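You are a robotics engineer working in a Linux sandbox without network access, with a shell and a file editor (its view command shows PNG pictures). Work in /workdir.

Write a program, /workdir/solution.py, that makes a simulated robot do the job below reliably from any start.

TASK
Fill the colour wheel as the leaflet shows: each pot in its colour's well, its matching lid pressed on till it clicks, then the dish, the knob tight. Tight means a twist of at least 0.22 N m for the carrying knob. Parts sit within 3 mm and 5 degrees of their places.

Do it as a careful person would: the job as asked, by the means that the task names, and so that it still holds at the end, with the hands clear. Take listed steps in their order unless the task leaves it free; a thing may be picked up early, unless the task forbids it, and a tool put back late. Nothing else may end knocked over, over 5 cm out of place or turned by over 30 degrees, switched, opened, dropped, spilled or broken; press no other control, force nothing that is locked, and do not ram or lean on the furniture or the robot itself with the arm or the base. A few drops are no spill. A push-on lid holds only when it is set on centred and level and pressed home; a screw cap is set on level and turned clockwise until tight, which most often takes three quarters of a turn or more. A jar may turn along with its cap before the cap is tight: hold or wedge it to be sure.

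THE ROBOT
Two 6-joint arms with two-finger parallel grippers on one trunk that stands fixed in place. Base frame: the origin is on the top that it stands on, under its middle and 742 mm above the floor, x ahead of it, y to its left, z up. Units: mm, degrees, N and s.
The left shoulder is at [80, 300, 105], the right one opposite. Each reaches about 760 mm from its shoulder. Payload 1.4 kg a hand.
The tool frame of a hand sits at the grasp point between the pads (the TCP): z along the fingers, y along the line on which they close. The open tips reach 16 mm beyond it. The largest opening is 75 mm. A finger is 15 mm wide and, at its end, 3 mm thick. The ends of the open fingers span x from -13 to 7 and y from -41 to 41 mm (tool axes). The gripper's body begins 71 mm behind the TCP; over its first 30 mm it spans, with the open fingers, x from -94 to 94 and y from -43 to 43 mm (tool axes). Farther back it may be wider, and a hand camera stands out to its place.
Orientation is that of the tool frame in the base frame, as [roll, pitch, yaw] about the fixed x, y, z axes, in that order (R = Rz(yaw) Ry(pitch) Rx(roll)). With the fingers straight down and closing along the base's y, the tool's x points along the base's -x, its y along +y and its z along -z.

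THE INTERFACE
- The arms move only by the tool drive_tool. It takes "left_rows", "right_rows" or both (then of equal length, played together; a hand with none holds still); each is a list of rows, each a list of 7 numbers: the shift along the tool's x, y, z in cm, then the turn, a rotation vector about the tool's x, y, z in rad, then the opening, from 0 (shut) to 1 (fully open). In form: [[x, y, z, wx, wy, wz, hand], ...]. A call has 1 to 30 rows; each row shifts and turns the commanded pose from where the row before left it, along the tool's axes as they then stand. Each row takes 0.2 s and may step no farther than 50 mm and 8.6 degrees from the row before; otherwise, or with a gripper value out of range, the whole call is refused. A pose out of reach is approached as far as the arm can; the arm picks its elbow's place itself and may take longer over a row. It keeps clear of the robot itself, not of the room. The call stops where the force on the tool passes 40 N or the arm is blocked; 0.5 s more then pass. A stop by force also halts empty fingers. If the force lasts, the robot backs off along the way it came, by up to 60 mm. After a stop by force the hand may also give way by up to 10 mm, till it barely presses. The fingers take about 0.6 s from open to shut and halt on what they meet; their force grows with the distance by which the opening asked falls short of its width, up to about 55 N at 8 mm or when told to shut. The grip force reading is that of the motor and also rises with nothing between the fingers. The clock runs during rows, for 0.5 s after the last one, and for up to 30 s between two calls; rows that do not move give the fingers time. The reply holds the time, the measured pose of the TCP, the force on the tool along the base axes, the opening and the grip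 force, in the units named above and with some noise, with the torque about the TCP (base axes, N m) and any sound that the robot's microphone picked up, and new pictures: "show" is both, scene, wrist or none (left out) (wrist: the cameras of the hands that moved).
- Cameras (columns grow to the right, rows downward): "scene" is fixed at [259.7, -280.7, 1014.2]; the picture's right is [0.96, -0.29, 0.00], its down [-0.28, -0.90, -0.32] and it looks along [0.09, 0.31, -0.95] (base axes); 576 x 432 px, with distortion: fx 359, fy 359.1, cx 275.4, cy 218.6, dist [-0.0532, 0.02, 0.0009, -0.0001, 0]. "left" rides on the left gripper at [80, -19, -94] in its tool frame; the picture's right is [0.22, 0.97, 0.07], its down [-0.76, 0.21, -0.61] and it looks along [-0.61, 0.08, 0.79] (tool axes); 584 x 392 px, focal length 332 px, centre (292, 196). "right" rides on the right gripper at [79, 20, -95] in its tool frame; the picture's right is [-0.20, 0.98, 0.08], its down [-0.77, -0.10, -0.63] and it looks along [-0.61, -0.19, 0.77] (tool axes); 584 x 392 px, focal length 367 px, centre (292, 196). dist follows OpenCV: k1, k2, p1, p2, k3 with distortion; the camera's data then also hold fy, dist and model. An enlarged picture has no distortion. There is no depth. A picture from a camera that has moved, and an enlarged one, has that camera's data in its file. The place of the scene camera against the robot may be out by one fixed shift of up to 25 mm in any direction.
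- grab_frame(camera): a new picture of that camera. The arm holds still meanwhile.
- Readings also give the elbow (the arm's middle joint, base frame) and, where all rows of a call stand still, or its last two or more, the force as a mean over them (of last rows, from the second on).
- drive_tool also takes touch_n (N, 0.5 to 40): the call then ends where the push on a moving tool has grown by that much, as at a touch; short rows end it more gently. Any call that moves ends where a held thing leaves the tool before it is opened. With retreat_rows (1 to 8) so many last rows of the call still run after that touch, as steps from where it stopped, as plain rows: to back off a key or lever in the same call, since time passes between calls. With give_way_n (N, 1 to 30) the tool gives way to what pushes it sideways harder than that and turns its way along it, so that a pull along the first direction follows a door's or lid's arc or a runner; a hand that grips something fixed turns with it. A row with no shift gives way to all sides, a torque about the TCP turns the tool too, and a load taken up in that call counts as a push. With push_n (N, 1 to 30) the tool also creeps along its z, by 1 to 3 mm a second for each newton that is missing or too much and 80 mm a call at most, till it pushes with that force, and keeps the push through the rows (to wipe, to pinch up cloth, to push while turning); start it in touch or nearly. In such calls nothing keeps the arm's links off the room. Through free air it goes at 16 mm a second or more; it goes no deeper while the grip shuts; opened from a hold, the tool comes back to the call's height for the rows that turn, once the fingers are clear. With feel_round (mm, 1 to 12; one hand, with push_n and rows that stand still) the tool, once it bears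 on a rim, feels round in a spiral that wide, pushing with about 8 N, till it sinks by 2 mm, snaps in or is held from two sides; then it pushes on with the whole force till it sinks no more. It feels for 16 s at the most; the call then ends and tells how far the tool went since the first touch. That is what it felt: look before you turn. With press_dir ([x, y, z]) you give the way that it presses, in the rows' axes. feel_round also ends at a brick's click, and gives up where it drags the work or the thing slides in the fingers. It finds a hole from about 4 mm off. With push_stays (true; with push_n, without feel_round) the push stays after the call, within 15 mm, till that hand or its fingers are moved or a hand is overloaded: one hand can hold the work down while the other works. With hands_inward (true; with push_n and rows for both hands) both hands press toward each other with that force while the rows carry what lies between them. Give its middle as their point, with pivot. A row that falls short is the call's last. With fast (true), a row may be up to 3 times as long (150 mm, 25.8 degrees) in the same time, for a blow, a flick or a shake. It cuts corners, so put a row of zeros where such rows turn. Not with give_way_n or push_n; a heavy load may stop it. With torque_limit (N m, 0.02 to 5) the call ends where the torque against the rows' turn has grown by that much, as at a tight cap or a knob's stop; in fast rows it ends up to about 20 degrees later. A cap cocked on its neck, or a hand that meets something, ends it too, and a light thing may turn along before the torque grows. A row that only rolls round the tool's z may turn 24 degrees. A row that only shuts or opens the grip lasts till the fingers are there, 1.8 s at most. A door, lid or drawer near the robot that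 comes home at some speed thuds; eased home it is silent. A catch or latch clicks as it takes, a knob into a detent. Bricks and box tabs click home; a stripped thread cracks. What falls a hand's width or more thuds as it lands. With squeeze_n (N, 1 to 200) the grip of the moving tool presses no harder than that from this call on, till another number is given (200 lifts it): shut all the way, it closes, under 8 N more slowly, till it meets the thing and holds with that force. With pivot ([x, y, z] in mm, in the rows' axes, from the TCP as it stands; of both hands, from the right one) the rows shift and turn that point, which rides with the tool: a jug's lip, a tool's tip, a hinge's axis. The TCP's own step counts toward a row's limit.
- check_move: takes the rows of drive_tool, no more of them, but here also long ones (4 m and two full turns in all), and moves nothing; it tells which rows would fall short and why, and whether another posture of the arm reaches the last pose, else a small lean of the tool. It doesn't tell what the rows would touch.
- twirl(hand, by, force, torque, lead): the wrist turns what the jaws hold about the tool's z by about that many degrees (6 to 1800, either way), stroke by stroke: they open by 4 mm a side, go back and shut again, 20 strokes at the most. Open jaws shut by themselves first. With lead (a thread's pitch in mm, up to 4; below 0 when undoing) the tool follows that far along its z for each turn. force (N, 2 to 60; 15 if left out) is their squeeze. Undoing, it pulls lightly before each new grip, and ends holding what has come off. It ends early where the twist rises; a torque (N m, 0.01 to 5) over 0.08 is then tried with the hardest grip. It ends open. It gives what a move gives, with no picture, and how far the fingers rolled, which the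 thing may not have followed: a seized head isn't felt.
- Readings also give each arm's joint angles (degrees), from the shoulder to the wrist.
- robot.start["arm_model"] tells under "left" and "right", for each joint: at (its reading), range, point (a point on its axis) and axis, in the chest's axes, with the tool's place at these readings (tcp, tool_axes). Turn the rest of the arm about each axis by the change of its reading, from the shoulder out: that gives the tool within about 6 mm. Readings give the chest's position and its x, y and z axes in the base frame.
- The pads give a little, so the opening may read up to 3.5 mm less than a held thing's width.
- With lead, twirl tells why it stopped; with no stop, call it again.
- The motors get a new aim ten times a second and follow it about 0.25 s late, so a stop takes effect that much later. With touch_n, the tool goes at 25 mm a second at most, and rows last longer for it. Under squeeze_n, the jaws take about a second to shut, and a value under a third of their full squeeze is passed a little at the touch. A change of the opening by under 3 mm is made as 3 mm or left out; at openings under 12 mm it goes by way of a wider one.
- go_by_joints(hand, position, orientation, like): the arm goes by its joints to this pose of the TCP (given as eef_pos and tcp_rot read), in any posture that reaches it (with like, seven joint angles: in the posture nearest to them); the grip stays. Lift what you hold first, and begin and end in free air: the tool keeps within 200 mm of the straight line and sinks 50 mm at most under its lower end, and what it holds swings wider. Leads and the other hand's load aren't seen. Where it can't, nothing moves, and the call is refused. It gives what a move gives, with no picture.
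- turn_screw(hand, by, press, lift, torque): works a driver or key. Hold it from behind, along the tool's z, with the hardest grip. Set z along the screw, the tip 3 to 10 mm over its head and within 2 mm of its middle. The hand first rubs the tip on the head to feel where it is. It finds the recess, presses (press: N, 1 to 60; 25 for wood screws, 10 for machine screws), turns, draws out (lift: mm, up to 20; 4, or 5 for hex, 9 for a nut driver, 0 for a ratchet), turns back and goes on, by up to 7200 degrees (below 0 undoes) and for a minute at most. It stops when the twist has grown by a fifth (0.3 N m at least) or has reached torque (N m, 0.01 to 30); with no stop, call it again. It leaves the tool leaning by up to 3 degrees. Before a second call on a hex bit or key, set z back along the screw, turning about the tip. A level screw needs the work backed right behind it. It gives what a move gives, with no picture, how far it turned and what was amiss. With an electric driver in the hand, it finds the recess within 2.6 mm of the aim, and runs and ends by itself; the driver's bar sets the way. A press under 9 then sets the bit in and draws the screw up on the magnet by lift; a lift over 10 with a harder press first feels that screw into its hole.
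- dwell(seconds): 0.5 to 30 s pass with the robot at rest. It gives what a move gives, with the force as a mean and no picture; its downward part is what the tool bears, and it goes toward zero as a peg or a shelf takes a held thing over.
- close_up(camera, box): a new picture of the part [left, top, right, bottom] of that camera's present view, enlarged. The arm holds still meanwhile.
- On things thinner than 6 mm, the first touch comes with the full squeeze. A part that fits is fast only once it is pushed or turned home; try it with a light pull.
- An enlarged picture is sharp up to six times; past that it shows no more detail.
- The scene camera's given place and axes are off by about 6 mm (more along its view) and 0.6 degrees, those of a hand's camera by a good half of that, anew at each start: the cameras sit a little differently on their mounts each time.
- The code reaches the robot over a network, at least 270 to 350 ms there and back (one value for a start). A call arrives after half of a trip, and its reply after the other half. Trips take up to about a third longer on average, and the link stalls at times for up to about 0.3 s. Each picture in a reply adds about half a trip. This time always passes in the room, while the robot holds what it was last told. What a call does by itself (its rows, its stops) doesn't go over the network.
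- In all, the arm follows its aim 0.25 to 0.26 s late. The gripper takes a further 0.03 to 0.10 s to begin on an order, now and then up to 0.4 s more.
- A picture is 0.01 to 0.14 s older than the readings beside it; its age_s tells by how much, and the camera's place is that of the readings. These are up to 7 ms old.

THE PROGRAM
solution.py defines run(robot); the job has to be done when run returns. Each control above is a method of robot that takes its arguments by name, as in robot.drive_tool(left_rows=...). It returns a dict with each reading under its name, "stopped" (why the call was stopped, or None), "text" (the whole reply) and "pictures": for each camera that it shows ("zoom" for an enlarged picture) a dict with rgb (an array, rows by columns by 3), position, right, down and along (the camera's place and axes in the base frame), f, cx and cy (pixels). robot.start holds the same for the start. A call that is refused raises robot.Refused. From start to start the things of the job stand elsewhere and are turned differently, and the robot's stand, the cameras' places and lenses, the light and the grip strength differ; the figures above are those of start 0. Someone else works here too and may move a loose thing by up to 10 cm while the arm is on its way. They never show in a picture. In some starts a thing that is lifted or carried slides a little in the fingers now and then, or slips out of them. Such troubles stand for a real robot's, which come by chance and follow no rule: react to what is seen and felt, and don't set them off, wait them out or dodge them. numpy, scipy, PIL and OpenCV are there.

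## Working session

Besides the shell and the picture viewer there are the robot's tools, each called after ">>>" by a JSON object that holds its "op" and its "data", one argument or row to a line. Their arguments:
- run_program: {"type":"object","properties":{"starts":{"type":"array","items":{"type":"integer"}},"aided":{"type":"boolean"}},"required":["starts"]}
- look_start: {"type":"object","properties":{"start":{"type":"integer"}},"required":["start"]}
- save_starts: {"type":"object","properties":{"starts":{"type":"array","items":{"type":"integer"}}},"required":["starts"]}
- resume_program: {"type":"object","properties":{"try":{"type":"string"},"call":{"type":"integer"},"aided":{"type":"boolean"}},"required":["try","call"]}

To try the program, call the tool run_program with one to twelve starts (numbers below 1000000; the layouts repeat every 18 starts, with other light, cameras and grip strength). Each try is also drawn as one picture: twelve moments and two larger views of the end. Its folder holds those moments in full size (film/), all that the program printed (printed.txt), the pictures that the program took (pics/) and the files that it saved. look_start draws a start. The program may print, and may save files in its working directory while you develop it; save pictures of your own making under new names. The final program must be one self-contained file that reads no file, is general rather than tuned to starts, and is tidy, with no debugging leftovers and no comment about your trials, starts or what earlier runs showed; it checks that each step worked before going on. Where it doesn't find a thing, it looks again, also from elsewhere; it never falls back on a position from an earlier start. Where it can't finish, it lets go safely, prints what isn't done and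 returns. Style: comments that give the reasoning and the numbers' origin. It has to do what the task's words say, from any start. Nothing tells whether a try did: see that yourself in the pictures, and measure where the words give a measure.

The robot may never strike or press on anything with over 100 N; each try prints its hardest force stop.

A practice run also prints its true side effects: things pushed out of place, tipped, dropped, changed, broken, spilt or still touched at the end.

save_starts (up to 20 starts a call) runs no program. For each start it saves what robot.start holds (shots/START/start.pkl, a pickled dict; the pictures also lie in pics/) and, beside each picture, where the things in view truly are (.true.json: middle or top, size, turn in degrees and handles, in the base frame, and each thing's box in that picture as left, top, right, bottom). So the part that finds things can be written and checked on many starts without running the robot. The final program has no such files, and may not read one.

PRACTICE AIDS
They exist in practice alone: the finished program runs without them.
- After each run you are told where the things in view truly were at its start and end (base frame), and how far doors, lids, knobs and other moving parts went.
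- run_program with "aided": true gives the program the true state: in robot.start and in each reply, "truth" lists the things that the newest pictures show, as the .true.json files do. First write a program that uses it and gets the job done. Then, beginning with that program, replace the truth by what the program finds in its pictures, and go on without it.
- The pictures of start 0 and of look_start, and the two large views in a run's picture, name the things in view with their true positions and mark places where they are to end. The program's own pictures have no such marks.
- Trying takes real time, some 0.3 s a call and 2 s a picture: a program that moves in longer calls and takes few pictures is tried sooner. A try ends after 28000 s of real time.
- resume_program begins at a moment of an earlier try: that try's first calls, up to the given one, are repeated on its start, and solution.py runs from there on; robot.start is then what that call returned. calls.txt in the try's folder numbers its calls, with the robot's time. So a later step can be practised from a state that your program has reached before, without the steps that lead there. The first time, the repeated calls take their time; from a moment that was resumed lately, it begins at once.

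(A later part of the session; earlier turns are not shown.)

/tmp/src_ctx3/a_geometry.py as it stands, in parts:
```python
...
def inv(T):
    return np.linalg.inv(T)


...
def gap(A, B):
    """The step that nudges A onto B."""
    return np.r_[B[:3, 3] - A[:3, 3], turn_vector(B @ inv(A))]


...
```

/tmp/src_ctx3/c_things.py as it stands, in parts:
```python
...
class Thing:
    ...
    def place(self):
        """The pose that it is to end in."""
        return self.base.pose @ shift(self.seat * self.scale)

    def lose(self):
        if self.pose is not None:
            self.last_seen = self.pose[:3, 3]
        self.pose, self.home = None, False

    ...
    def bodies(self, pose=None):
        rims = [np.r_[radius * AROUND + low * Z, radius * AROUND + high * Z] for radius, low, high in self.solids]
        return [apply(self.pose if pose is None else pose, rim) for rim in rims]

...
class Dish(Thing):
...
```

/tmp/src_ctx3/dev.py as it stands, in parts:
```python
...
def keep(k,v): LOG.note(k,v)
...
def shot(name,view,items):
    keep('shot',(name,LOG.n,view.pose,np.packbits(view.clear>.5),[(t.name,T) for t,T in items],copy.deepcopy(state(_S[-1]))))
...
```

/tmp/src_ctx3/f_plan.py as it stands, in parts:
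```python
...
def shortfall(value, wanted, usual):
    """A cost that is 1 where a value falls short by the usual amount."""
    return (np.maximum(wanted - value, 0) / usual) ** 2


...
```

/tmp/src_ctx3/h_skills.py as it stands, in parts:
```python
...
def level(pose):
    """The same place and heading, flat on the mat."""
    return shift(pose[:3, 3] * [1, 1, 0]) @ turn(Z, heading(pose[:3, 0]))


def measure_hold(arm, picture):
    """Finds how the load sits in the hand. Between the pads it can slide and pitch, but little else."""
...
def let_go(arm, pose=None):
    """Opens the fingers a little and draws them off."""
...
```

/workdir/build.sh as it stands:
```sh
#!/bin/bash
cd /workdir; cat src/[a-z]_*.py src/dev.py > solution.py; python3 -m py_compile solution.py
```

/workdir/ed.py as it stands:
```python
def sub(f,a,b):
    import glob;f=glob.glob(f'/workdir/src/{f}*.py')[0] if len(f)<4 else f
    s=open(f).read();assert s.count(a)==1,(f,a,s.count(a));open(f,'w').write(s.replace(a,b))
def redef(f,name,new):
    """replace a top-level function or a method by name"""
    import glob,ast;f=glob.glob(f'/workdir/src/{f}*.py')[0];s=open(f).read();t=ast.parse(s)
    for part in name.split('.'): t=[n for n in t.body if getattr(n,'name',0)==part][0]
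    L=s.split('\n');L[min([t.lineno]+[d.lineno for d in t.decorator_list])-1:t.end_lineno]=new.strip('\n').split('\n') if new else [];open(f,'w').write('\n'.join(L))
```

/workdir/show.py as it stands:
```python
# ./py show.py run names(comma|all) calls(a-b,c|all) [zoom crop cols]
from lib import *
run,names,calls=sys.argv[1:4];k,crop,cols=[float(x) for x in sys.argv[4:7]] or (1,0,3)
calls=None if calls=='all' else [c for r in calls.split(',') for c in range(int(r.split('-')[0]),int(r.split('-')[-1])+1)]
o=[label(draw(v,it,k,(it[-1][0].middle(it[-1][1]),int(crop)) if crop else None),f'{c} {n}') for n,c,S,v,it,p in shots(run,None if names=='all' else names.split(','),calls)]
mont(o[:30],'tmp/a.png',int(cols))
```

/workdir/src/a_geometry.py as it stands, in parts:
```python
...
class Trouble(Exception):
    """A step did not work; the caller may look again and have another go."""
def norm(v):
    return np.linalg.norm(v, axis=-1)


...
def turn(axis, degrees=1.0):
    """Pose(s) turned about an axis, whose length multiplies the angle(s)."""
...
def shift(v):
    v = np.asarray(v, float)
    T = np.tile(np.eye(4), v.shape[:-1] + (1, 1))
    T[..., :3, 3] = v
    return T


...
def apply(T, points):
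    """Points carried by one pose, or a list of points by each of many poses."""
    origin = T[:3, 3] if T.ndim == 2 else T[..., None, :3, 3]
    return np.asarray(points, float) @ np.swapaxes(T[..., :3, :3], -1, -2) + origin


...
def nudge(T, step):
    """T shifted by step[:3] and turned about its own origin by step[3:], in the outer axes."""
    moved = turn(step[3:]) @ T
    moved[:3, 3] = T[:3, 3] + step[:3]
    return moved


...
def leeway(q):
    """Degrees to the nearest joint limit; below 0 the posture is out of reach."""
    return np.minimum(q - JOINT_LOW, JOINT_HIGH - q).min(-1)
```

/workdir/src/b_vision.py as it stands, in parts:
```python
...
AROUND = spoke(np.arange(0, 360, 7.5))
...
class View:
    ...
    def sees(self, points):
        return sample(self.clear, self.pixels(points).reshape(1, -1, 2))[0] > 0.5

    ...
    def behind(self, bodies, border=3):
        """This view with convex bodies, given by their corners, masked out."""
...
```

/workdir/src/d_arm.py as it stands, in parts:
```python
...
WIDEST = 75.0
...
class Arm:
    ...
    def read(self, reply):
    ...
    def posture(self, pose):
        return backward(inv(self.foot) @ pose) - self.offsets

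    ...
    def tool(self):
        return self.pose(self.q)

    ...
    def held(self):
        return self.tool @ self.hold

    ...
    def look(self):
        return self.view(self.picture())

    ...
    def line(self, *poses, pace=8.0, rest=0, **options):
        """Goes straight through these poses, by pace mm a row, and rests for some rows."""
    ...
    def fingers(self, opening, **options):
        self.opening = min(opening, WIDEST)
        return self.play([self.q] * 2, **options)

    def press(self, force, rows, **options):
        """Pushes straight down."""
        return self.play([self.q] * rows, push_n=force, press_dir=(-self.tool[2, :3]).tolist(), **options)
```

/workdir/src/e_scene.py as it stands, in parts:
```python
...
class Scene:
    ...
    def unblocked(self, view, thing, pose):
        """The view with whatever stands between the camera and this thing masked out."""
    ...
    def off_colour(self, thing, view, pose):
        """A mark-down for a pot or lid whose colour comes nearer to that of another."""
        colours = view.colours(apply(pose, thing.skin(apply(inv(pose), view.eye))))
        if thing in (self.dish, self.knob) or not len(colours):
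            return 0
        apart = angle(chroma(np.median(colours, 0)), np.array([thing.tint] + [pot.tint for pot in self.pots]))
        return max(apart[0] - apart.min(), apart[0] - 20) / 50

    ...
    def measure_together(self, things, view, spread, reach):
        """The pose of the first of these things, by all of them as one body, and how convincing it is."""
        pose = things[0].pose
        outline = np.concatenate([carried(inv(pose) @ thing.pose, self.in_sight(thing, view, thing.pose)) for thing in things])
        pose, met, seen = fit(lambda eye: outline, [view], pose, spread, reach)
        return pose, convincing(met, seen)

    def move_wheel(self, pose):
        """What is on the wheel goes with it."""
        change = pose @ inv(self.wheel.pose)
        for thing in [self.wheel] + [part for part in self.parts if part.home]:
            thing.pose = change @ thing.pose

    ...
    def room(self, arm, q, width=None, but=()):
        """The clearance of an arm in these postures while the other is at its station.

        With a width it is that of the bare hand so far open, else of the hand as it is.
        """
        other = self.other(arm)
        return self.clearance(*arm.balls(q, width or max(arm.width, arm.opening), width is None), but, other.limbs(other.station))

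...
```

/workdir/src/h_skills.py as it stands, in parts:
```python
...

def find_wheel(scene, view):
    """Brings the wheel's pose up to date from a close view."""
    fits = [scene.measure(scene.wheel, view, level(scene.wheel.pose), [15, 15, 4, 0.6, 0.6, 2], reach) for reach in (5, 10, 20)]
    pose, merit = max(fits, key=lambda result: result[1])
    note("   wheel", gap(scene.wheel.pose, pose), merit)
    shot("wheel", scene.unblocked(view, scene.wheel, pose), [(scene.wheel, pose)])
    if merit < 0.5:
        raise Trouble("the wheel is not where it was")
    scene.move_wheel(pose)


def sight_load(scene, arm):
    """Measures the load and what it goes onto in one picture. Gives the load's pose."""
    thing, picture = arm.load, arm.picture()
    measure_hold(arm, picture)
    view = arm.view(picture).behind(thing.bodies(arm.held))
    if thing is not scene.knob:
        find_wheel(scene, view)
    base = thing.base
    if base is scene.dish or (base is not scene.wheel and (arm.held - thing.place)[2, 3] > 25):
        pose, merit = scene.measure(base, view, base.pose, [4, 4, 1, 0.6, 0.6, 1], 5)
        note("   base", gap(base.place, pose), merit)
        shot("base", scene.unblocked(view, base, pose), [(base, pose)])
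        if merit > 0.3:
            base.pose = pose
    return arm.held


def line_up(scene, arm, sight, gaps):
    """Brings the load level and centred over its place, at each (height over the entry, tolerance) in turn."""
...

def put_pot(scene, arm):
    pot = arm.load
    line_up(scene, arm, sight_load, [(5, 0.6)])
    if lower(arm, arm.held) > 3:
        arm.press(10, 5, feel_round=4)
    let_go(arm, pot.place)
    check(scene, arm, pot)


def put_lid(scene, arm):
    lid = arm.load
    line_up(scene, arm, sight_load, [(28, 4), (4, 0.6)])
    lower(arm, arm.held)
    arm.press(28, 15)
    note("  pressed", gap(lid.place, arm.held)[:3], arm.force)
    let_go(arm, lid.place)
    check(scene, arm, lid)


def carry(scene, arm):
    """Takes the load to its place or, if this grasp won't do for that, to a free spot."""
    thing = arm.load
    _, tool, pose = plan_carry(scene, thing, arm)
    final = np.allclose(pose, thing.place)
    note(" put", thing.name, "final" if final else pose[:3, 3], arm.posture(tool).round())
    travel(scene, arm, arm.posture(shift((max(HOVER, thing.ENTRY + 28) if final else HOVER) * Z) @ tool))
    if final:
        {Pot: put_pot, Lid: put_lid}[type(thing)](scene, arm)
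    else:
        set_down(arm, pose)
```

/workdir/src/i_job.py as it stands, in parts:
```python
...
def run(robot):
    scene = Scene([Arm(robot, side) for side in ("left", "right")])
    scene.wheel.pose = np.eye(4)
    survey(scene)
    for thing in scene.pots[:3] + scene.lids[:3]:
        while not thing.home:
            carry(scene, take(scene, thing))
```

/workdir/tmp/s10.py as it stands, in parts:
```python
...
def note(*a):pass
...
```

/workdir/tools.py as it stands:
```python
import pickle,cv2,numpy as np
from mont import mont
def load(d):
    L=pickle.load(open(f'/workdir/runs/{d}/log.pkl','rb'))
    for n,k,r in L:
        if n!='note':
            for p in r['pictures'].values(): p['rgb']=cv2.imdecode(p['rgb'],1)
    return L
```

```bash
cd /workdir && cat > tmp/ed1.py <<'E'
from ed import *
redef('h_','find_wheel','''
def find_wheel(scene, view):
    """Brings the wheel's pose up to date from a close view of it and of what is on it."""
    scene.move_wheel(level(scene.wheel.pose))
    together = [scene.wheel] + [part for part in scene.parts if part.home]
    fits = [scene.measure_together(together, view, [15, 15, 4, 0.6, 0.6, 2], reach) for reach in (5, 10, 20)]
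    pose, merit = max(fits, key=lambda result: result[1])
    note("   wheel", gap(scene.wheel.pose, pose), merit)
    if merit < SURE:
        shot("wheel", view, [(t, t.pose) for t in together[::-1]])
        raise Trouble("the wheel is not where it was")
    scene.move_wheel(pose)
    shot("wheel", view, [(t, t.pose) for t in together[::-1]])
''')
redef('h_','sight_load','''
def sight_load(scene, arm):
    """Measures the load and what it goes onto in one picture."""
    thing, picture = arm.load, arm.picture()
    measure_hold(arm, picture)
    if thing is scene.dish and norm((arm.held - thing.place)[:2, 3]) < 50:
        return  # from here the dish hides the whole wheel
    view = arm.view(picture).behind(thing.bodies(arm.held))
    find_wheel(scene, view)
    # A pot has 1.4 mm of play in its well, and the dish 0.5 on the post.
    base = thing.base
    if base is scene.dish or (base is not scene.wheel and (arm.held - thing.place)[2, 3] > 25):
        pose, merit = scene.measure_together([base], view, [4, 4, 1, 0.6, 0.6, 1], 4)
        note("   base", gap(base.place, pose), merit)
        shot("base", scene.unblocked(view, base, pose), [(base, pose)])
        if merit > 0.3:
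            base.pose = pose
''')
redef('h_','line_up','''
def misfit(arm, height=0.0):
    """The step that would bring the load level and centred, this high over its place."""
    goal = arm.load.place @ shift(height * Z)
    return np.r_[(goal - arm.held)[:3, 3], np.degrees(np.cross(arm.held[:3, 2], goal[:3, 2]))]


def line_up(scene, arm):
    """Brings the load just over its place. It corrects on the way down, when the joints stick least."""
    entry = arm.load.ENTRY * arm.load.scale
    sight_load(scene, arm)
    for height in (14, 6, 4, 10, 6, 4):
        arm.line(nudge(arm.held, misfit(arm, entry + height)) @ inv(arm.hold), pace=5, rest=1, show="wrist")
        sight_load(scene, arm)
        step = misfit(arm, entry + height)
        note("  miss", height, step)
        if height < 8 and norm(step[:2]) < 1.5 and norm(step[3:]) < 2:
            return
    if norm(step[:2]) > 3.5 or norm(step[3:]) > 4:
        raise Trouble(f"the {arm.load.name} could not be lined up")
''')
redef('h_','lower','''
def lower(arm):
    """Lowers the load into its place. Gives how far short of that it met something."""
    step = misfit(arm)[:3]
    arm.line(shift(step * [1, 1, 0] - 3 * Z) @ arm.tool, shift(step - 2 * Z) @ arm.tool, pace=2.5, touch_n=TOUCH)
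    note("  lowered", -misfit(arm), arm.force)
    return -misfit(arm)[2]


def insert(scene, arm):
    """Lines the load up and lowers it, feeling for the hole where it bears on a rim."""
    thing = arm.load
    line_up(scene, arm)
    if lower(arm) > 3:
        arm.press(10, 5, feel_round=5)
        note("  felt", -misfit(arm), arm.force)
    sight_load(scene, arm)
    note("  inserted", -misfit(arm), arm.force)
    if -misfit(arm)[2] > 3.5:
        raise Trouble(f"the {thing.name} did not go in")
''')
redef('h_','check','''
def sits(scene, thing, view):
    """Whether this view shows a thing in its place."""
    thing.pose = thing.place
    pose, merit = scene.measure_together([thing], view, [3, 3, 3, 3, 3, 1], 5)
    step = gap(thing.place, pose)
    note("  check", thing.name, step, merit, scene.off_colour(thing, scene.unblocked(view, thing, pose), pose))
    shot("check", scene.unblocked(view, thing, pose), [(thing, pose)])
    return merit > 0.35 and norm(step[:3]) < 4 and norm(step[3:5]) < 5


def leave(scene, arm):
    """Lets go of the load in its place, and looks whether it stays there."""
    thing = arm.load
    let_go(arm, thing.place)
    view = arm.look()
    thing.home = True
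    find_wheel(scene, view)
    if not sits(scene, thing, view):
        thing.lose()
        raise Trouble(f"the {thing.name} does not sit in its place")
''')
redef('h_','put_pot','''
def put_pot(scene, arm):
    insert(scene, arm)
    leave(scene, arm)
''')
redef('h_','put_lid','''
def put_lid(scene, arm):
    lid = arm.load
    line_up(scene, arm)
    if lower(arm) > 4:
        arm.press(8, 5, feel_round=3)
    # Push fits take up to about 25 N.
    reply = arm.press(28, 15)
    note("  pressed", -misfit(arm), arm.force)
    arm.press(2, 6)
    note("  eased", -misfit(arm), arm.force)
    leave(scene, arm)


def put_dish(scene, arm):
    """Over the wheel the dish blinds the camera, so the wheel is sighted from beside it first."""
    view = arm.view(arm.picture()).behind(scene.dish.bodies(arm.held))
    steps = np.concatenate([distance * AROUND[::2] for distance in (70, 95, 120)])
    postures = arm.posture(shift(steps) @ arm.tool)
    rim = apply(scene.wheel.pose, 100 * AROUND + 40 * Z)
    shown = np.array([view.sees(rim - step).mean() for step in steps])
    costs = norm(steps) / 100 + shortfall(shown, 0.5, 0.1) + shortfall(leeway(postures), 5, 1) + shortfall(scene.room(arm, postures), 20, 3)
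    note("  aside", steps[costs.argmin()], shown[costs.argmin()], costs.min())
    arm.line(shift(steps[costs.argmin()]) @ arm.tool, rest=1, show="wrist")
    sight_load(scene, arm)
    arm.line(nudge(arm.held, misfit(arm, Dish.ENTRY + 25)) @ inv(arm.hold), rest=1, show="wrist")
    insert(scene, arm)
    leave(scene, arm)


def put_knob(scene, arm):
    knob = arm.load
    line_up(scene, arm)
    if lower(arm) > 6:
        arm.press(8, 5, feel_round=3)
        note("  felt", -misfit(arm), arm.force)
    sight_load(scene, arm)
    note("  set", -misfit(arm), arm.force)

    def arc(way):
        centre = shift(arm.held[:3, 3])
        tools = centre @ turn(Z, way * np.arange(4, 125, 4)) @ inv(centre) @ arm.tool
        postures = arm.posture(tools)
        good = (leeway(postures) > 4) & (postures[:, 2] > 55) & (scene.room(arm, postures, WIDEST, [knob]) > -20)
        return tools[:np.argmin(np.r_[good, False])]

    for stroke in range(14):
        start, tools = arm.tool, arc(-1)
        reply = arm.line(*tools, push_n=5, press_dir=(-arm.tool[2, :3]).tolist(), torque_limit=0.3)
        note("  stroke", len(tools) * 4, gap(start, arm.tool), -misfit(arm), arm.force, np.array(reply[arm.side + "_torque"]) * 10, arm.width)
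        keep("truth", reply.get("truth"))
        sight_load(scene, arm)
        note("  seen", -misfit(arm))
        if reply["stopped"]:
            scene.stops = getattr(scene, "stops", 0) + 1
            if scene.stops == 3:
                break
        arm.press(1, 4)
        arm.fingers(knob.width + 14)
        arm.line(*arc(1))
        arm.fingers(0, squeeze_n=SQUEEZE)
    arm.press(1, 4)
    leave(scene, arm)
''')
sub('h_','{Pot: put_pot, Lid: put_lid}','{Pot: put_pot, Lid: put_lid, Dish: put_dish, Knob: put_knob}')
sub('i_','scene.pots[:3] + scene.lids[:3]','scene.pots[:1] + scene.lids[:1] + scene.parts[-2:]')
E
./py tmp/ed1.py && ./build.sh
```

```text
(no output)
```

>>> {"op": "run_program", "data": {
  "starts": [2,10],
  "aided": true
}}

```text
start 2: the program ran to its end; ended at 526 s after 173 calls; force stops 0; side effects: the hand isn't clear of cw dish; picture: runs/018_start2/film.png
truly, at the start (base frame, mm): red paint pot middle [329.0, -125.0, 24.0], turned 126.0 degrees; orange paint pot middle [200.0, 229.0, 24.0], turned 165.0 degrees; yellow paint pot middle [232.0, 375.0, 24.0], turned 127.0 degrees; green paint pot middle [247.0, 289.0, 24.0], turned 129.0 degrees; teal paint pot middle [333.0, 168.0, 24.0], turned 124.0 degrees; blue paint pot middle [425.0, 349.0, 24.0], turned 99.0 degrees; purple paint pot middle [318.0, 372.0, 24.0], turned 26.0 degrees; pink paint pot middle [498.0, 228.0, 24.0], turned 80.0 degrees; mixing dish middle [395.0, -319.0, 18.0], turned -166.0 degrees; red pot lid middle [248.0, -287.0, 12.0], turned -42.0 degrees; orange pot lid middle [493.0, -120.0, 12.0], turned 112.0 degrees; yellow pot lid middle [180.0, 1.0, 12.0], turned -178.0 degrees; green pot lid middle [189.0, -92.0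, 12.0], turned 14.0 degrees; blue pot lid middle [238.0, -367.0, 12.0], turned -35.0 degrees; purple pot lid middle [159.0, 114.0, 6.0], turned -65.0 degrees; pink pot lid middle [258.0, -180.0, 12.0], turned 18.0 degrees
truly, at the end (base frame, mm): red paint pot middle [431.0, 13.0, 39.0], turned 121.0 degrees; orange paint pot middle [200.0, 229.0, 24.0], turned 165.0 degrees; yellow paint pot middle [232.0, 375.0, 24.0], turned 127.0 degrees; green paint pot middle [247.0, 289.0, 24.0], turned 129.0 degrees; blue paint pot middle [425.0, 349.0, 24.0], turned 99.0 degrees; purple paint pot middle [318.0, 372.0, 24.0], turned 26.0 degrees; pink paint pot middle [498.0, 228.0, 24.0], turned 80.0 degrees; mixing dish middle [354.0, 18.0, 83.0], turned -121.0 degrees; red pot lid middle [431.0, 13.0, 58.0], turned -3.0 degrees; orange pot lid middle [493.0, -120.0, 12.0], turned 112.0 degrees; yellow pot lid middle [180.0, 1.0, 12.0], turned -178.0 degrees; green pot lid middle [189.0, -92.0, 12.0], turned 14.0 degrees; teal pot lid middle [137.0, -224.0, 7.0], turned 84.0 degrees; blue pot lid middle [238.0, -367.0, 12.0], turned -35.0 degrees; purple pot lid middle [158.0, 114.0, 6.0], turned -65.0 degrees; pink pot lid middle [258.0, -179.0, 12.0], turned 18.0 degrees
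CRASH rest))
  File "solution.py", line 578, in posture
    return backward(inv(self.foot) @ pose) - self.offsets
                    ~~~~~~~~~~~~~~~^~~~~~
ValueError: matmul: Input operand 1 has a mismatch in its core dimension 0, with gufunc signature (n?,k),(k,m?)->(n?,m?) (size 0 is different from 4)

start 10: the program ran to its end; ended at 302 s after 82 calls; force stops 0; side effects: cw pot red is still touched; picture: runs/018_start10/film.png
truly, at the start (base frame, mm): red paint pot middle [331.0, 268.0, 22.0], turned -77.0 degrees; orange paint pot middle [310.0, 305.0, 22.0], turned -178.0 degrees; yellow paint pot middle [592.0, 368.0, 22.0], turned 160.0 degrees; green paint pot middle [636.0, -65.0, 22.0], turned -78.0 degrees; teal paint pot middle [604.0, 297.0, 22.0], turned 24.0 degrees; purple paint pot middle [368.0, 451.0, 22.0], turned 110.0 degrees; pink paint pot middle [539.0, 365.0, 22.0], turned -172.0 degrees; mixing dish middle [589.0, -218.0, 16.0], turned -138.0 degrees; red pot lid middle [475.0, -73.0, 11.0], turned -83.0 degrees; green pot lid middle [314.0, -295.0, 7.0], turned 4.0 degrees; teal pot lid middle [388.0, -318.0, 11.0], turned -162.0 degrees; blue pot lid middle [325.0, 131.0, 11.0], turned 147.0 degrees; purple pot lid middle [325.0, 43.0, 11.0], turned 125.0 degrees; pink pot lid middle [447.0, -299.0, 11.0], turned 62.0 degrees; carrying knob middle [459.0, 387.0, 18.0], turned -76.0 degrees; wheel base middle [491.0, 71.0, 53.0], turned -87.0 degrees
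truly, at the end (base frame, mm): red paint pot middle [578.0, 71.0, 49.0], turned -34.0 degrees; orange paint pot middle [310.0, 305.0, 22.0], turned -178.0 degrees; yellow paint pot middle [593.0, 368.0, 22.0], turned 160.0 degrees; green paint pot middle [636.0, -65.0, 22.0], turned -78.0 degrees; blue paint pot middle [581.0, 436.0, 22.0], turned 62.0 degrees; purple paint pot middle [368.0, 451.0, 22.0], turned 110.0 degrees; mixing dish middle [589.0, -218.0, 16.0], turned -138.0 degrees; red pot lid middle [475.0, -73.0, 11.0], turned -83.0 degrees; orange pot lid middle [342.0, -80.0, 11.0], turned -40.0 degrees; yellow pot lid middle [334.0, -149.0, 11.0], turned -30.0 degrees; green pot lid middle [314.0, -295.0, 7.0], turned 4.0 degrees; teal pot lid middle [388.0, -318.0, 11.0], turned -162.0 degrees; blue pot lid middle [325.0, 131.0, 11.0], turned 147.0 degrees; pink pot lid middle [447.0, -299.0, 11.0], turned 62.0 degrees; carrying knob middle [459.0, 387.0, 18.0], turned -76.0 degrees; wheel base middle [491.0, 71.0, 53.0], turned -87.0 degrees
CRASH ~~~~~~~~~~~~~~~~~~~~~~~~~~~~~~~~~~~~~~~~~~~~~~~~~~~~~~~^^^^^^^^^^^^
  File "solution.py", line 1422, in put_pot
    insert(scene, arm)
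    ~~~~~~^^^^^^^^^^^^
  File "solution.py", line 1396, in insert
    raise Trouble(f"the {thing.name} did not go in")
<run_path>.Trouble: the red pot did not go in
```

```bash
cd /workdir && cut -c1-230 runs/018_start2/notes.txt | grep -v '^ ' ; echo; cut -c1-230 runs/018_start10/notes.txt| grep -v '^ '
```

```text
[33 104s] fingers left [-7.2 2.5 3.3] 72 72
[66 214s] fingers right [-2.8 -2.7 5. ] 71 72
[67 219s] calibrated 0.77 scale 144.23 26 17
[67 219s] mat 180.0 0.41
[67 219s] mat 395.0 0.42
[67 219s] wall 423.0 [423. 433.] [3. 1.6]
[67 219s]   plan red pot  cost 6.55 direct 6.55 stops 1
[69 252s]    see red pot 0.84 [-3.6 2.1 -0.4] at [ -16.1 -144.1 0.8] tilt 0.78
[69 252s]   plan red pot  cost 5.96 direct 5.96 stops 1
[69 252s]  take red pot right [ 32. -3. 128. 27. 6. 9.] pitch 26.0 lean 0.0
[71 257s]    down [-1.2 0.5 2.8 0.4 -0.1 0.4]
[73 260s]    shut 37.2 38.27 [ 2.7 1.8 -0.4 0.3 -0. 0.2]
[75 264s]    hold [-1. -0.3 1.6 -0.3 0. 0.1] 109 129
[75 264s]   plan red pot held cost 4.53 direct 4.53 stops 1
[75 264s]  put red pot final [40. 32. 79. 41. 0. -3.]
[77 268s]    hold [-0.3 -0.1 0.4 0. -0.1 -0. ] 104 129
[77 268s]    wheel [-2.3 2. -0.8 0.4 -0.2 0. ] 0.9
[78 271s]    hold [ 0.4 0.1 -0.4 0. 0.1 -0. ] 98 129
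[78 271s]    wheel [ 0. 0. -1. 0.4 -0.3 0.1] 0.9
[78 271s]   miss 14 [ 3.5 2.2 0.3 1. -0.9 -0. ]
[79 272s]    hold [ 0.1 0. -0.1 -0. 0.1 -0. ] 99 129
[79 272s]    wheel [ 1.5 -1.3 -0.7 0.5 -0.3 -0.3] 0.89
[79 272s]   miss 6 [-0.7 -2. 1. 0.1 0.2 0. ]
[80 274s]    hold [ 0. -0.1 0. 0.1 0. -0. ] 101 129
[80 274s]    wheel [ 0.2 -0.3 0. 0.6 -0.3 -0. ] 0.89
[80 274s]   miss 4 [ 0.7 -0.6 2.8 0.4 -0.1 0. ]
[81 276s]   lowered [-0.1 0.3 0.9 -0.2 -0.1 -0. ] [-1.4 -0.1 0.9]
[82 277s]    hold [-0.3 -0. 0.3 -0. -0.1 0. ] 79 129
[82 277s]    wheel [-0.3 0.1 -1. 0.4 -0.2 -0.1] 0.88
[82 277s]   inserted [ 0.5 0.5 1.9 -0. -0.3 -0. ] [-0.7 -0.3 1.2]
[86 284s]    wheel [-0.4 0.6 -0.3 0.3 -0.3 0. ] 0.91
[86 284s]   check red pot [-0.1 0.2 0.1 0.4 0.1 -0. ] 0.84 0.0
[86 284s]   plan red lid  cost 4.3 direct 4.3 stops 1
[88 290s]    see red lid 0.82 [-1.1 1.5 -0.6] at [ -83.5 -312.8 -0.4] tilt 0.54
[88 290s]    see blue lid 0.78 [-1.4 2.6 -0.6] at [ -87.2 -393.1 0.1] tilt 0.26
[88 290s]   plan red lid  cost 4.42 direct 4.42 stops 1
[88 290s]  take red lid right [ 8. -35. 152. 37. -8. -20.] pitch 26.0 lean 0.0
[90 295s]    down [ 1.7 -0.1 1.7 0.1 -0.3 -0.2]
[92 298s]    shut 39.9 40.96 [ 0.6 -0.4 -0.6 -0.1 -0.4 -0.5]
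[94 301s]    hold [-0.8 -0.6 -0.1 0.1 -1. -0. ] 49 56
[94 301s]   plan red lid held cost 2.81 direct 2.81 stops 1
[94 301s]  put red lid final [40. 32. 76. 45. -0. -4.]
[96 307s]    hold [-0.6 -0.1 0.8 -0.4 -0.8 0.2] 47 56
[96 307s]    wheel [-1.7 1.1 -0.7 0.2 -0.2 0.3] 0.89
[96 307s]    base [-0.1 0.1 0.1 0.2 0.1 0. ] 0.83
[97 310s]    hold [ 0.3 0. -0.3 0.2 0.3 -0.1] 48 56
[97 310s]    wheel [ 2.2 -1.3 -1.5 0.4 -0.2 -0.1] 0.89
[97 310s]   miss 14 [ 3.8 -0.1 0.2 0.6 -0.7 -0. ]
[98 311s]    hold [-0. -0. 0. 0.1 0.2 -0. ] 48 56
[98 311s]    wheel [ 0.5 -0.4 -0.2 0.5 -0.3 -0. ] 0.87
[98 311s]   miss 6 [ 0.6 -1.7 4.7 0.7 -0.5 -0. ]
[99 313s]    hold [ 0.3 0.1 -0.3 0.2 -0.1 -0.1] 51 56
[99 313s]    wheel [-1.2 0.8 -0. 0.6 -0.3 0.1] 0.88
[99 313s]   miss 4 [-1. 1.2 -0. 0.1 0.2 0. ]
[100 314s]    hold [-0.2 -0.1 0.2 -0.2 -0.1 0.1] 47 56
[100 314s]    wheel [-0.5 0.4 0.3 0.5 -0.2 0. ] 0.84
[100 314s]   miss 10 [-4.4 -2.2 -0.8 -1.1 1. 0. ]
[101 316s]    hold [ 0.2 0.1 -0.2 0.1 0.3 -0. ] 49 56
[101 316s]    wheel [-0.5 0. -1. 0.5 -0.2 0.1] 0.89
[101 316s]   miss 6 [-0.8 0.7 -4.5 -0.1 0. -0. ]
[102 319s]     > stopped in row 9 (right hand): the force on the tool changed by as much as was asked; the commanded pose now lies on the row's line, as far along as the tool got
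[102 319s]   lowered [-0.9 -0.9 5.4 -0.2 0.2 0. ] [-2.5 -1.1 -0.8]
[103 337s]     > the right tool went since the first touch: [0.2, -0.6, -0.8]
[104 341s]   pressed [ -0.6 -2.1 -22.1 3.5 -2.7 -0. ] [-4. -3. 22.5]
[105 343s]   eased [ 2. -2.2 -20.3 2.7 -2.5 -0. ] [-2.1 -1.4 6.4]
[110 350s]    wheel [ 2.5 -0.7 -0.1 0.4 -0.3 -0.3] 0.72
[110 350s]   check red lid [ 1. 0.5 0.1 0.7 -1.3 -0. ] 0.79 0.0
[110 350s]   plan dish  cost 2.22 direct 2.22 stops 1
[112 356s]    see dish 0.79 [-1. 1.7 -0.2] at [ 63.9 -333.1 1.1] tilt 0.18
[112 356s]   plan dish  cost 1.62 direct 1.62 stops 1
[112 356s]  take dish right [ -4. 8. 116. 37. 3. 4.] pitch 18.0 lean 0.0
[114 361s]    down [ 4.4 -0.2 0.5 0.1 -0.2 -0.1]
[117 366s]    shut 29.6 29.42 [-0.4 -0.1 -0.2 -0.1 -0.6 0.2]
[119 369s]    hold [-0.5 0.2 2. 0. -0. -0. ] 111 128
[119 369s]   plan dish held cost 1.04 direct 1.04 stops 1
[119 369s]  put dish final [47. 26. 77. 57. 2. -1.]
[121 375s]   aside [-120. 0. 0.] 0.33 3.98
[122 379s]    hold [ 0. -0. -0. -0. 0. 0.] 102 128
[122 379s]    wheel [-1.3 0.9 2.5 1.1 -0.1 0.5] 0.86
[123 383s]    hold [-0. -0. 0. 0. -0. -0.] 99 128
[124 386s]    hold [ 0. -0. -0. -0. -0. 0.] 102 128
[124 386s]   miss 14 [ 2.9 3.8 4. 0.7 -0.6 -0. ]
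[125 387s]    hold [-0. 0. 0. 0. 0. -0.] 102 128
[125 387s]   miss 6 [-0.5 -1.1 -0.1 -0.2 0.2 0. ]
[126 392s]   lowered [ 1.1 -0.9 -1.1 -0. 0. -0. ] [2.5 3.3 0.5]
[127 393s]    hold [ 0.1 -0. 0. 0. 0.2 -0. ] 100 128
[127 393s]   inserted [ 1. -0.9 -1.1 -0.2 0.1 0. ] [2.7 2.9 0.6]
[131 399s]    wheel [ 0.6 -0.9 0.7 0.6 -0. -0.3] 0.78
[131 399s]   check dish [-0. -0. 0.1 -0. 0. -0. ] 0.84 0
[131 399s]   plan knob  cost 2.58 direct 2.58 stops 1
[134 410s]    see pink pot 0.76 [ 0.1 -1.7 0.6] at [129.3 219.9 2.2] tilt 0.84
[134 410s]    see knob 0.44 [-2. -1.6 0.6] at [123.1 272.6 2.3] tilt 1.2
[142 429s]   plan knob  cost 2.61 direct 2.61 stops 1
[145 440s]    see pink pot 0.79 [ 0.6 2. -0.5] at [129.9 221.9 1.7] tilt 0.88
[145 440s]    see knob 0.41 [-0.7 3. 0.4] at [123.6 275.3 1.8] tilt 0.28
[153 462s]   plan knob  cost 2.61 direct 2.61 stops 1
[156 473s]    see pink pot 0.79 [ 0.1 -1.7 -0.1] at [130. 220.1 1.6] tilt 0.54
[156 473s]    see knob 0.48 [-2.8 1. 1.5] at [123.1 274.2 2.6] tilt 0.84
[156 473s]   plan knob  cost 1.76 direct 1.76 stops 1
[156 473s]  take knob left [ -1. 36. 77. 61. -15. -63.] pitch 18.0 lean 0.0
[158 477s]    down [-0.2 0.2 0.8 -0. -0.1 -0.1]
[159 480s]    shut 33.4 34.23 [ 0.2 -0.1 -2.5 -0.1 -0. -0.1]
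[161 483s]    hold [ 1.7 -0.3 -0.3 0.1 0.1 0. ] 34 83
[161 483s]   plan knob held cost 1.23 direct 1.23 stops 1
[161 483s]  put knob final [-44. 24. 77. 63. 1. -2.]
[163 488s]    hold [ 0.6 -0.3 -0.5 0.5 0.1 -0.1] 47 83
[163 488s]    wheel [ 0.1 -0.3 1.4 -0.4 0. 0. ] 0.74
[163 488s]    base [-0.2 0.1 0. -0. -0.1 0. ] 0.76
[164 490s]    hold [-0.2 0.1 0.2 -0.4 -0.1 0.2] 48 83
[164 490s]    wheel [-0. -0.1 1.4 -0.3 0.1 -0. ] 0.72
[164 490s]    base [-0.2 0.1 0. -0. -0.2 0. ] 0.74
[164 490s]   miss 14 [ 0.6 -0.8 0.5 -0.8 0.1 -0. ]
[165 492s]    hold [-0.1 -0. 0.1 0.2 -0.1 -0. ] 47 83
[165 492s]    wheel [ 1. 0.6 1.3 -0.4 0.2 -0. ] 0.72
[165 492s]    base [-0.2 0.1 0.1 0. -0.2 0. ] 0.76
[165 492s]   miss 6 [-0.9 0.5 -0.9 0.2 0.8 -0. ]
[166 494s]     > stopped in row 7 (left hand): the force on the tool changed by as much as was asked; the commanded pose now lies on the row's line, as far along as the tool got
[166 494s]   lowered [ 1.4 -1.8 9.8 -0.6 -1.3 0. ] [-3.6 3.1 -1.5]
[167 512s]     > the left tool went since the first touch: [0.0, -0.1, -0.7]
[167 512s]   felt [ 0.8 -3.6 7.3 -2.9 -4. 0. ] [0.1 0.1 8.9]
[168 513s]    hold [ 2.1 -0.2 -1.5 0.2 5.8 -0.1] 49 83
[168 513s]    wheel [-2.4 -0.9 -0.8 -0.2 0.3 -0. ] 0.74
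[168 513s]    base [-0.1 0. 0.1 0.1 -0.1 0. ] 0.77
[168 513s]   set [ 0.7 -0.9 9.9 0.3 0.4 -0. ] [0.2 1.9 8.7]
[170 521s]   stroke 76 [ -1.3 -1.4 0.3 -0.7 0.7 -77.4] [-2.3 -1.7 10.1 0.7 0.6 -0. ] [-0.1 1. 6.4] [ 0.2 -0.8 0.5] 33.4
[171 522s]    hold [ 0.4 -0. -0.5 -0.4 0.1 0.2] 53 83
[171 522s]    wheel [-1.7 3.4 -0.6 -0. 1.3 -0.7] 0.76
[171 522s]    base [-0.1 0.1 0.1 0.1 -0. 0. ] 0.76
[171 522s]   seen [-2.1 -4.5 10.3 0.3 -0.8 -0. ]
[173 526s] Traceback (most recent call last):
ValueError: matmul: Input operand 1 has a mismatch in its core dimension 0, with gufunc signature (n?,k),(k,m?)->(n?,m?) (size 0 is different from 4)

[173 526s] cpu 48.04

[32 100s] fingers left [-6.4 -0.4 1.8] 71 72
[67 224s] fingers right [0.2 0.4 1.3] 72 72
[68 230s] calibrated 0.76 scale 146.27 26 18
[68 230s] mat 186.0 0.44
[68 230s] mat 391.0 0.39
[68 230s] wall 418.0 [418. 429.] [1.4 1.4]
[68 230s]   plan red pot  cost 9.51 direct 9.51 stops 1
[70 262s]   plan red pot  cost 8.56 direct 8.56 stops 1
[70 262s]  take red pot left [ 8. -11. 141. 26. -33. -47.] pitch 42.0 lean 0.0
[72 266s]    down [-1.2 -0.1 -0.1 -0. 0.3 0.2]
[73 268s]    shut 37.8 38.81 [-0.5 -0.7 -1.6 -0.2 0.2 -0.2]
[75 271s]    hold [-0.3 -1.4 1.2 0.5 -2. -0.4] 67 112
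[75 271s]   plan red pot held cost 7.18 direct 7.18 stops 1
[75 271s]  put red pot final [-26. 43. 69. 33. 12. 14.]
[77 277s]    hold [ 0.6 -0.6 -1.1 0.1 -1. -0. ] 54 112
[77 277s]    wheel [-0.6 -1.5 0.6 -0.4 -0.2 0.1] 0.86
[78 279s]    hold [-2.5 0.9 2.1 0.7 -0.7 -0.6] 42 112
[78 279s]    wheel [-0.3 -0.1 0.5 -0.4 -0.3 -0.1] 0.85
[78 279s]   miss 14 [ 2. -1.3 0.1 -0.5 -0.8 0. ]
[79 281s]    hold [-2.8 1. 3.4 0.3 0.8 -0.3] 36 112
[79 281s]    wheel [-0. 0. 0.6 -0.5 -0.3 0.1] 0.87
[79 281s]   miss 6 [-0.7 0.3 1.8 -0.2 -0.2 0. ]
[80 283s]     > stopped in row 8 (left hand): the force on the tool changed by as much as was asked; the commanded pose now lies on the row's line, as far along as the tool got
[80 283s]   lowered [ 9.1 -2. 12.7 -0.7 -2.4 0. ] [ 4.7 -2. 3.5]
[81 301s]     > the left tool went since the first touch: [-3.8, -1.9, -1.3]
[81 301s]   felt [ 5.9 -5.6 10.2 -2.4 -6.8 0. ] [-0.7 -0.5 8.2]
[82 302s]    hold [-0. 1. 0. 0.1 -0.1 -0.1] 9 112
[82 302s]    wheel [-1.6 0.6 -0.8 -0.3 0. -0.2] 0.86
[82 302s]   inserted [ 7.4 -5.6 11.8 -2.6 -7.2 0. ] [ 3.1 -1.1 7.4]
[82 302s] Traceback (most recent call last):
<run_path>.Trouble: the red pot did not go in

[82 302s] cpu 36.87
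```

```bash
cd /workdir && ./py show.py 018_start10 hold all 2 260 3
```

```text
(no output)
```

View /workdir/tmp/a.png

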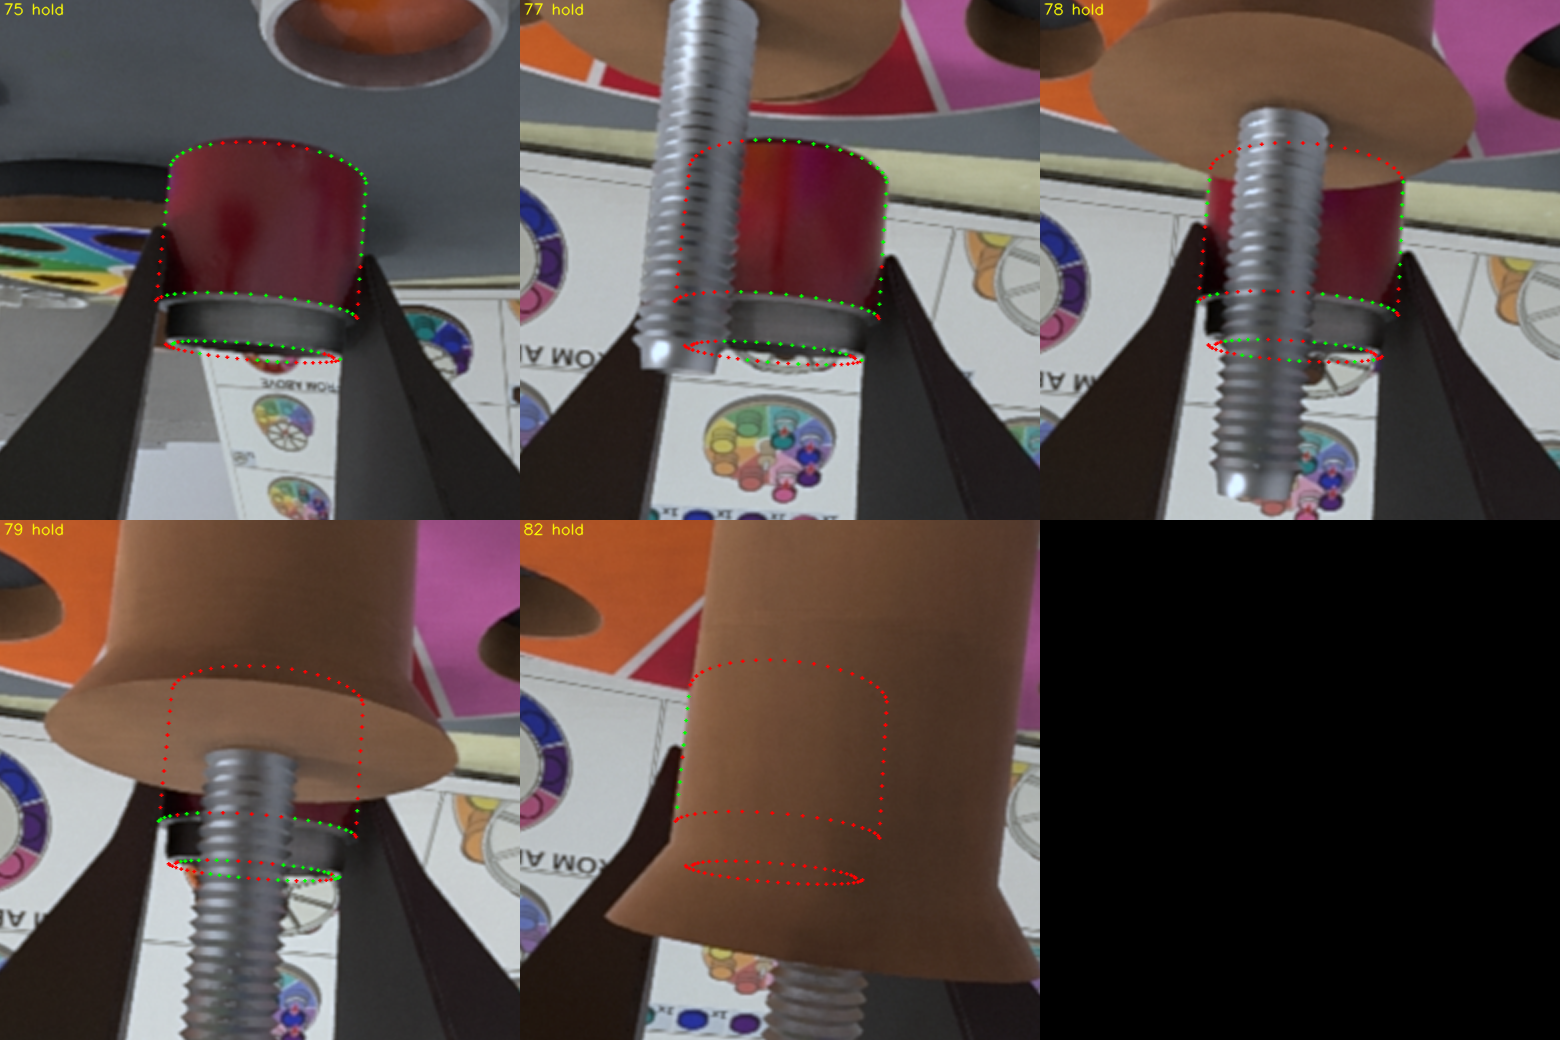

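```bash
cd /workdir && ./py show.py 018_start2 hold,check,hover 101,110,131,156,161,165,168,171 2 200 4; grep -n "" runs/018_start2/calls.txt | sed -n '102,106p' | cut -c1-200; cat > tmp/s19.py <<'E'
from lib import *
L=load('018_start2')
for n,k,r in L:
    if n!='note' and r['call'] in(101,110,131,165,168,171):
        print(r['call'],[{a:b for a,b in t.items() if a not in('box','size','boxes')} for t in r.get('truth',[]) if any(w in t['name'] for w in(('red',) if r['call']<120 else('knob','dish')))])
E
python3 -c "import sys;sys.path.insert(0,'.');exec(open('tmp/s19.py').read())"
```

```text
102:102 319.3 s drive_tool
103:103 337.0 s drive_tool
104:104 340.8 s drive_tool
105:105 342.8 s drive_tool
106:106 344.3 s drive_tool
101 [{'name': 'red paint pot', 'centre': [432.0, 13.0, 39.0], 'yaw': 119.0, 'tilt': 0, 'foot_top_z': [21.0, 57.0]}, {'name': 'red pot lid', 'centre': [431.0, 11.0, 75.0], 'yaw': 8.0, 'tilt': 1, 'foot_top_z': [68.0, 81.0]}]
110 [{'name': 'red paint pot', 'centre': [431.0, 13.0, 39.0], 'yaw': 121.0, 'tilt': 0, 'foot_top_z': [21.0, 57.0]}, {'name': 'red pot lid', 'centre': [431.0, 13.0, 58.0], 'yaw': -3.0, 'tilt': 0, 'foot_top_z': [52.0, 64.0]}]
131 [{'name': 'mixing dish', 'centre': [354.0, 18.0, 83.0], 'yaw': -121.0, 'tilt': 0, 'foot_top_z': [72.0, 95.0]}]
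165 [{'name': 'mixing dish', 'centre': [354.0, 18.0, 83.0], 'yaw': -121.0, 'tilt': 0, 'foot_top_z': [72.0, 95.0]}]
168 [{'name': 'mixing dish', 'centre': [354.0, 18.0, 83.0], 'yaw': -121.0, 'tilt': 0, 'foot_top_z': [72.0, 95.0]}]
171 [{'name': 'mixing dish', 'centre': [354.0, 18.0, 83.0], 'yaw': -121.0, 'tilt': 0, 'foot_top_z': [72.0, 95.0]}]
```

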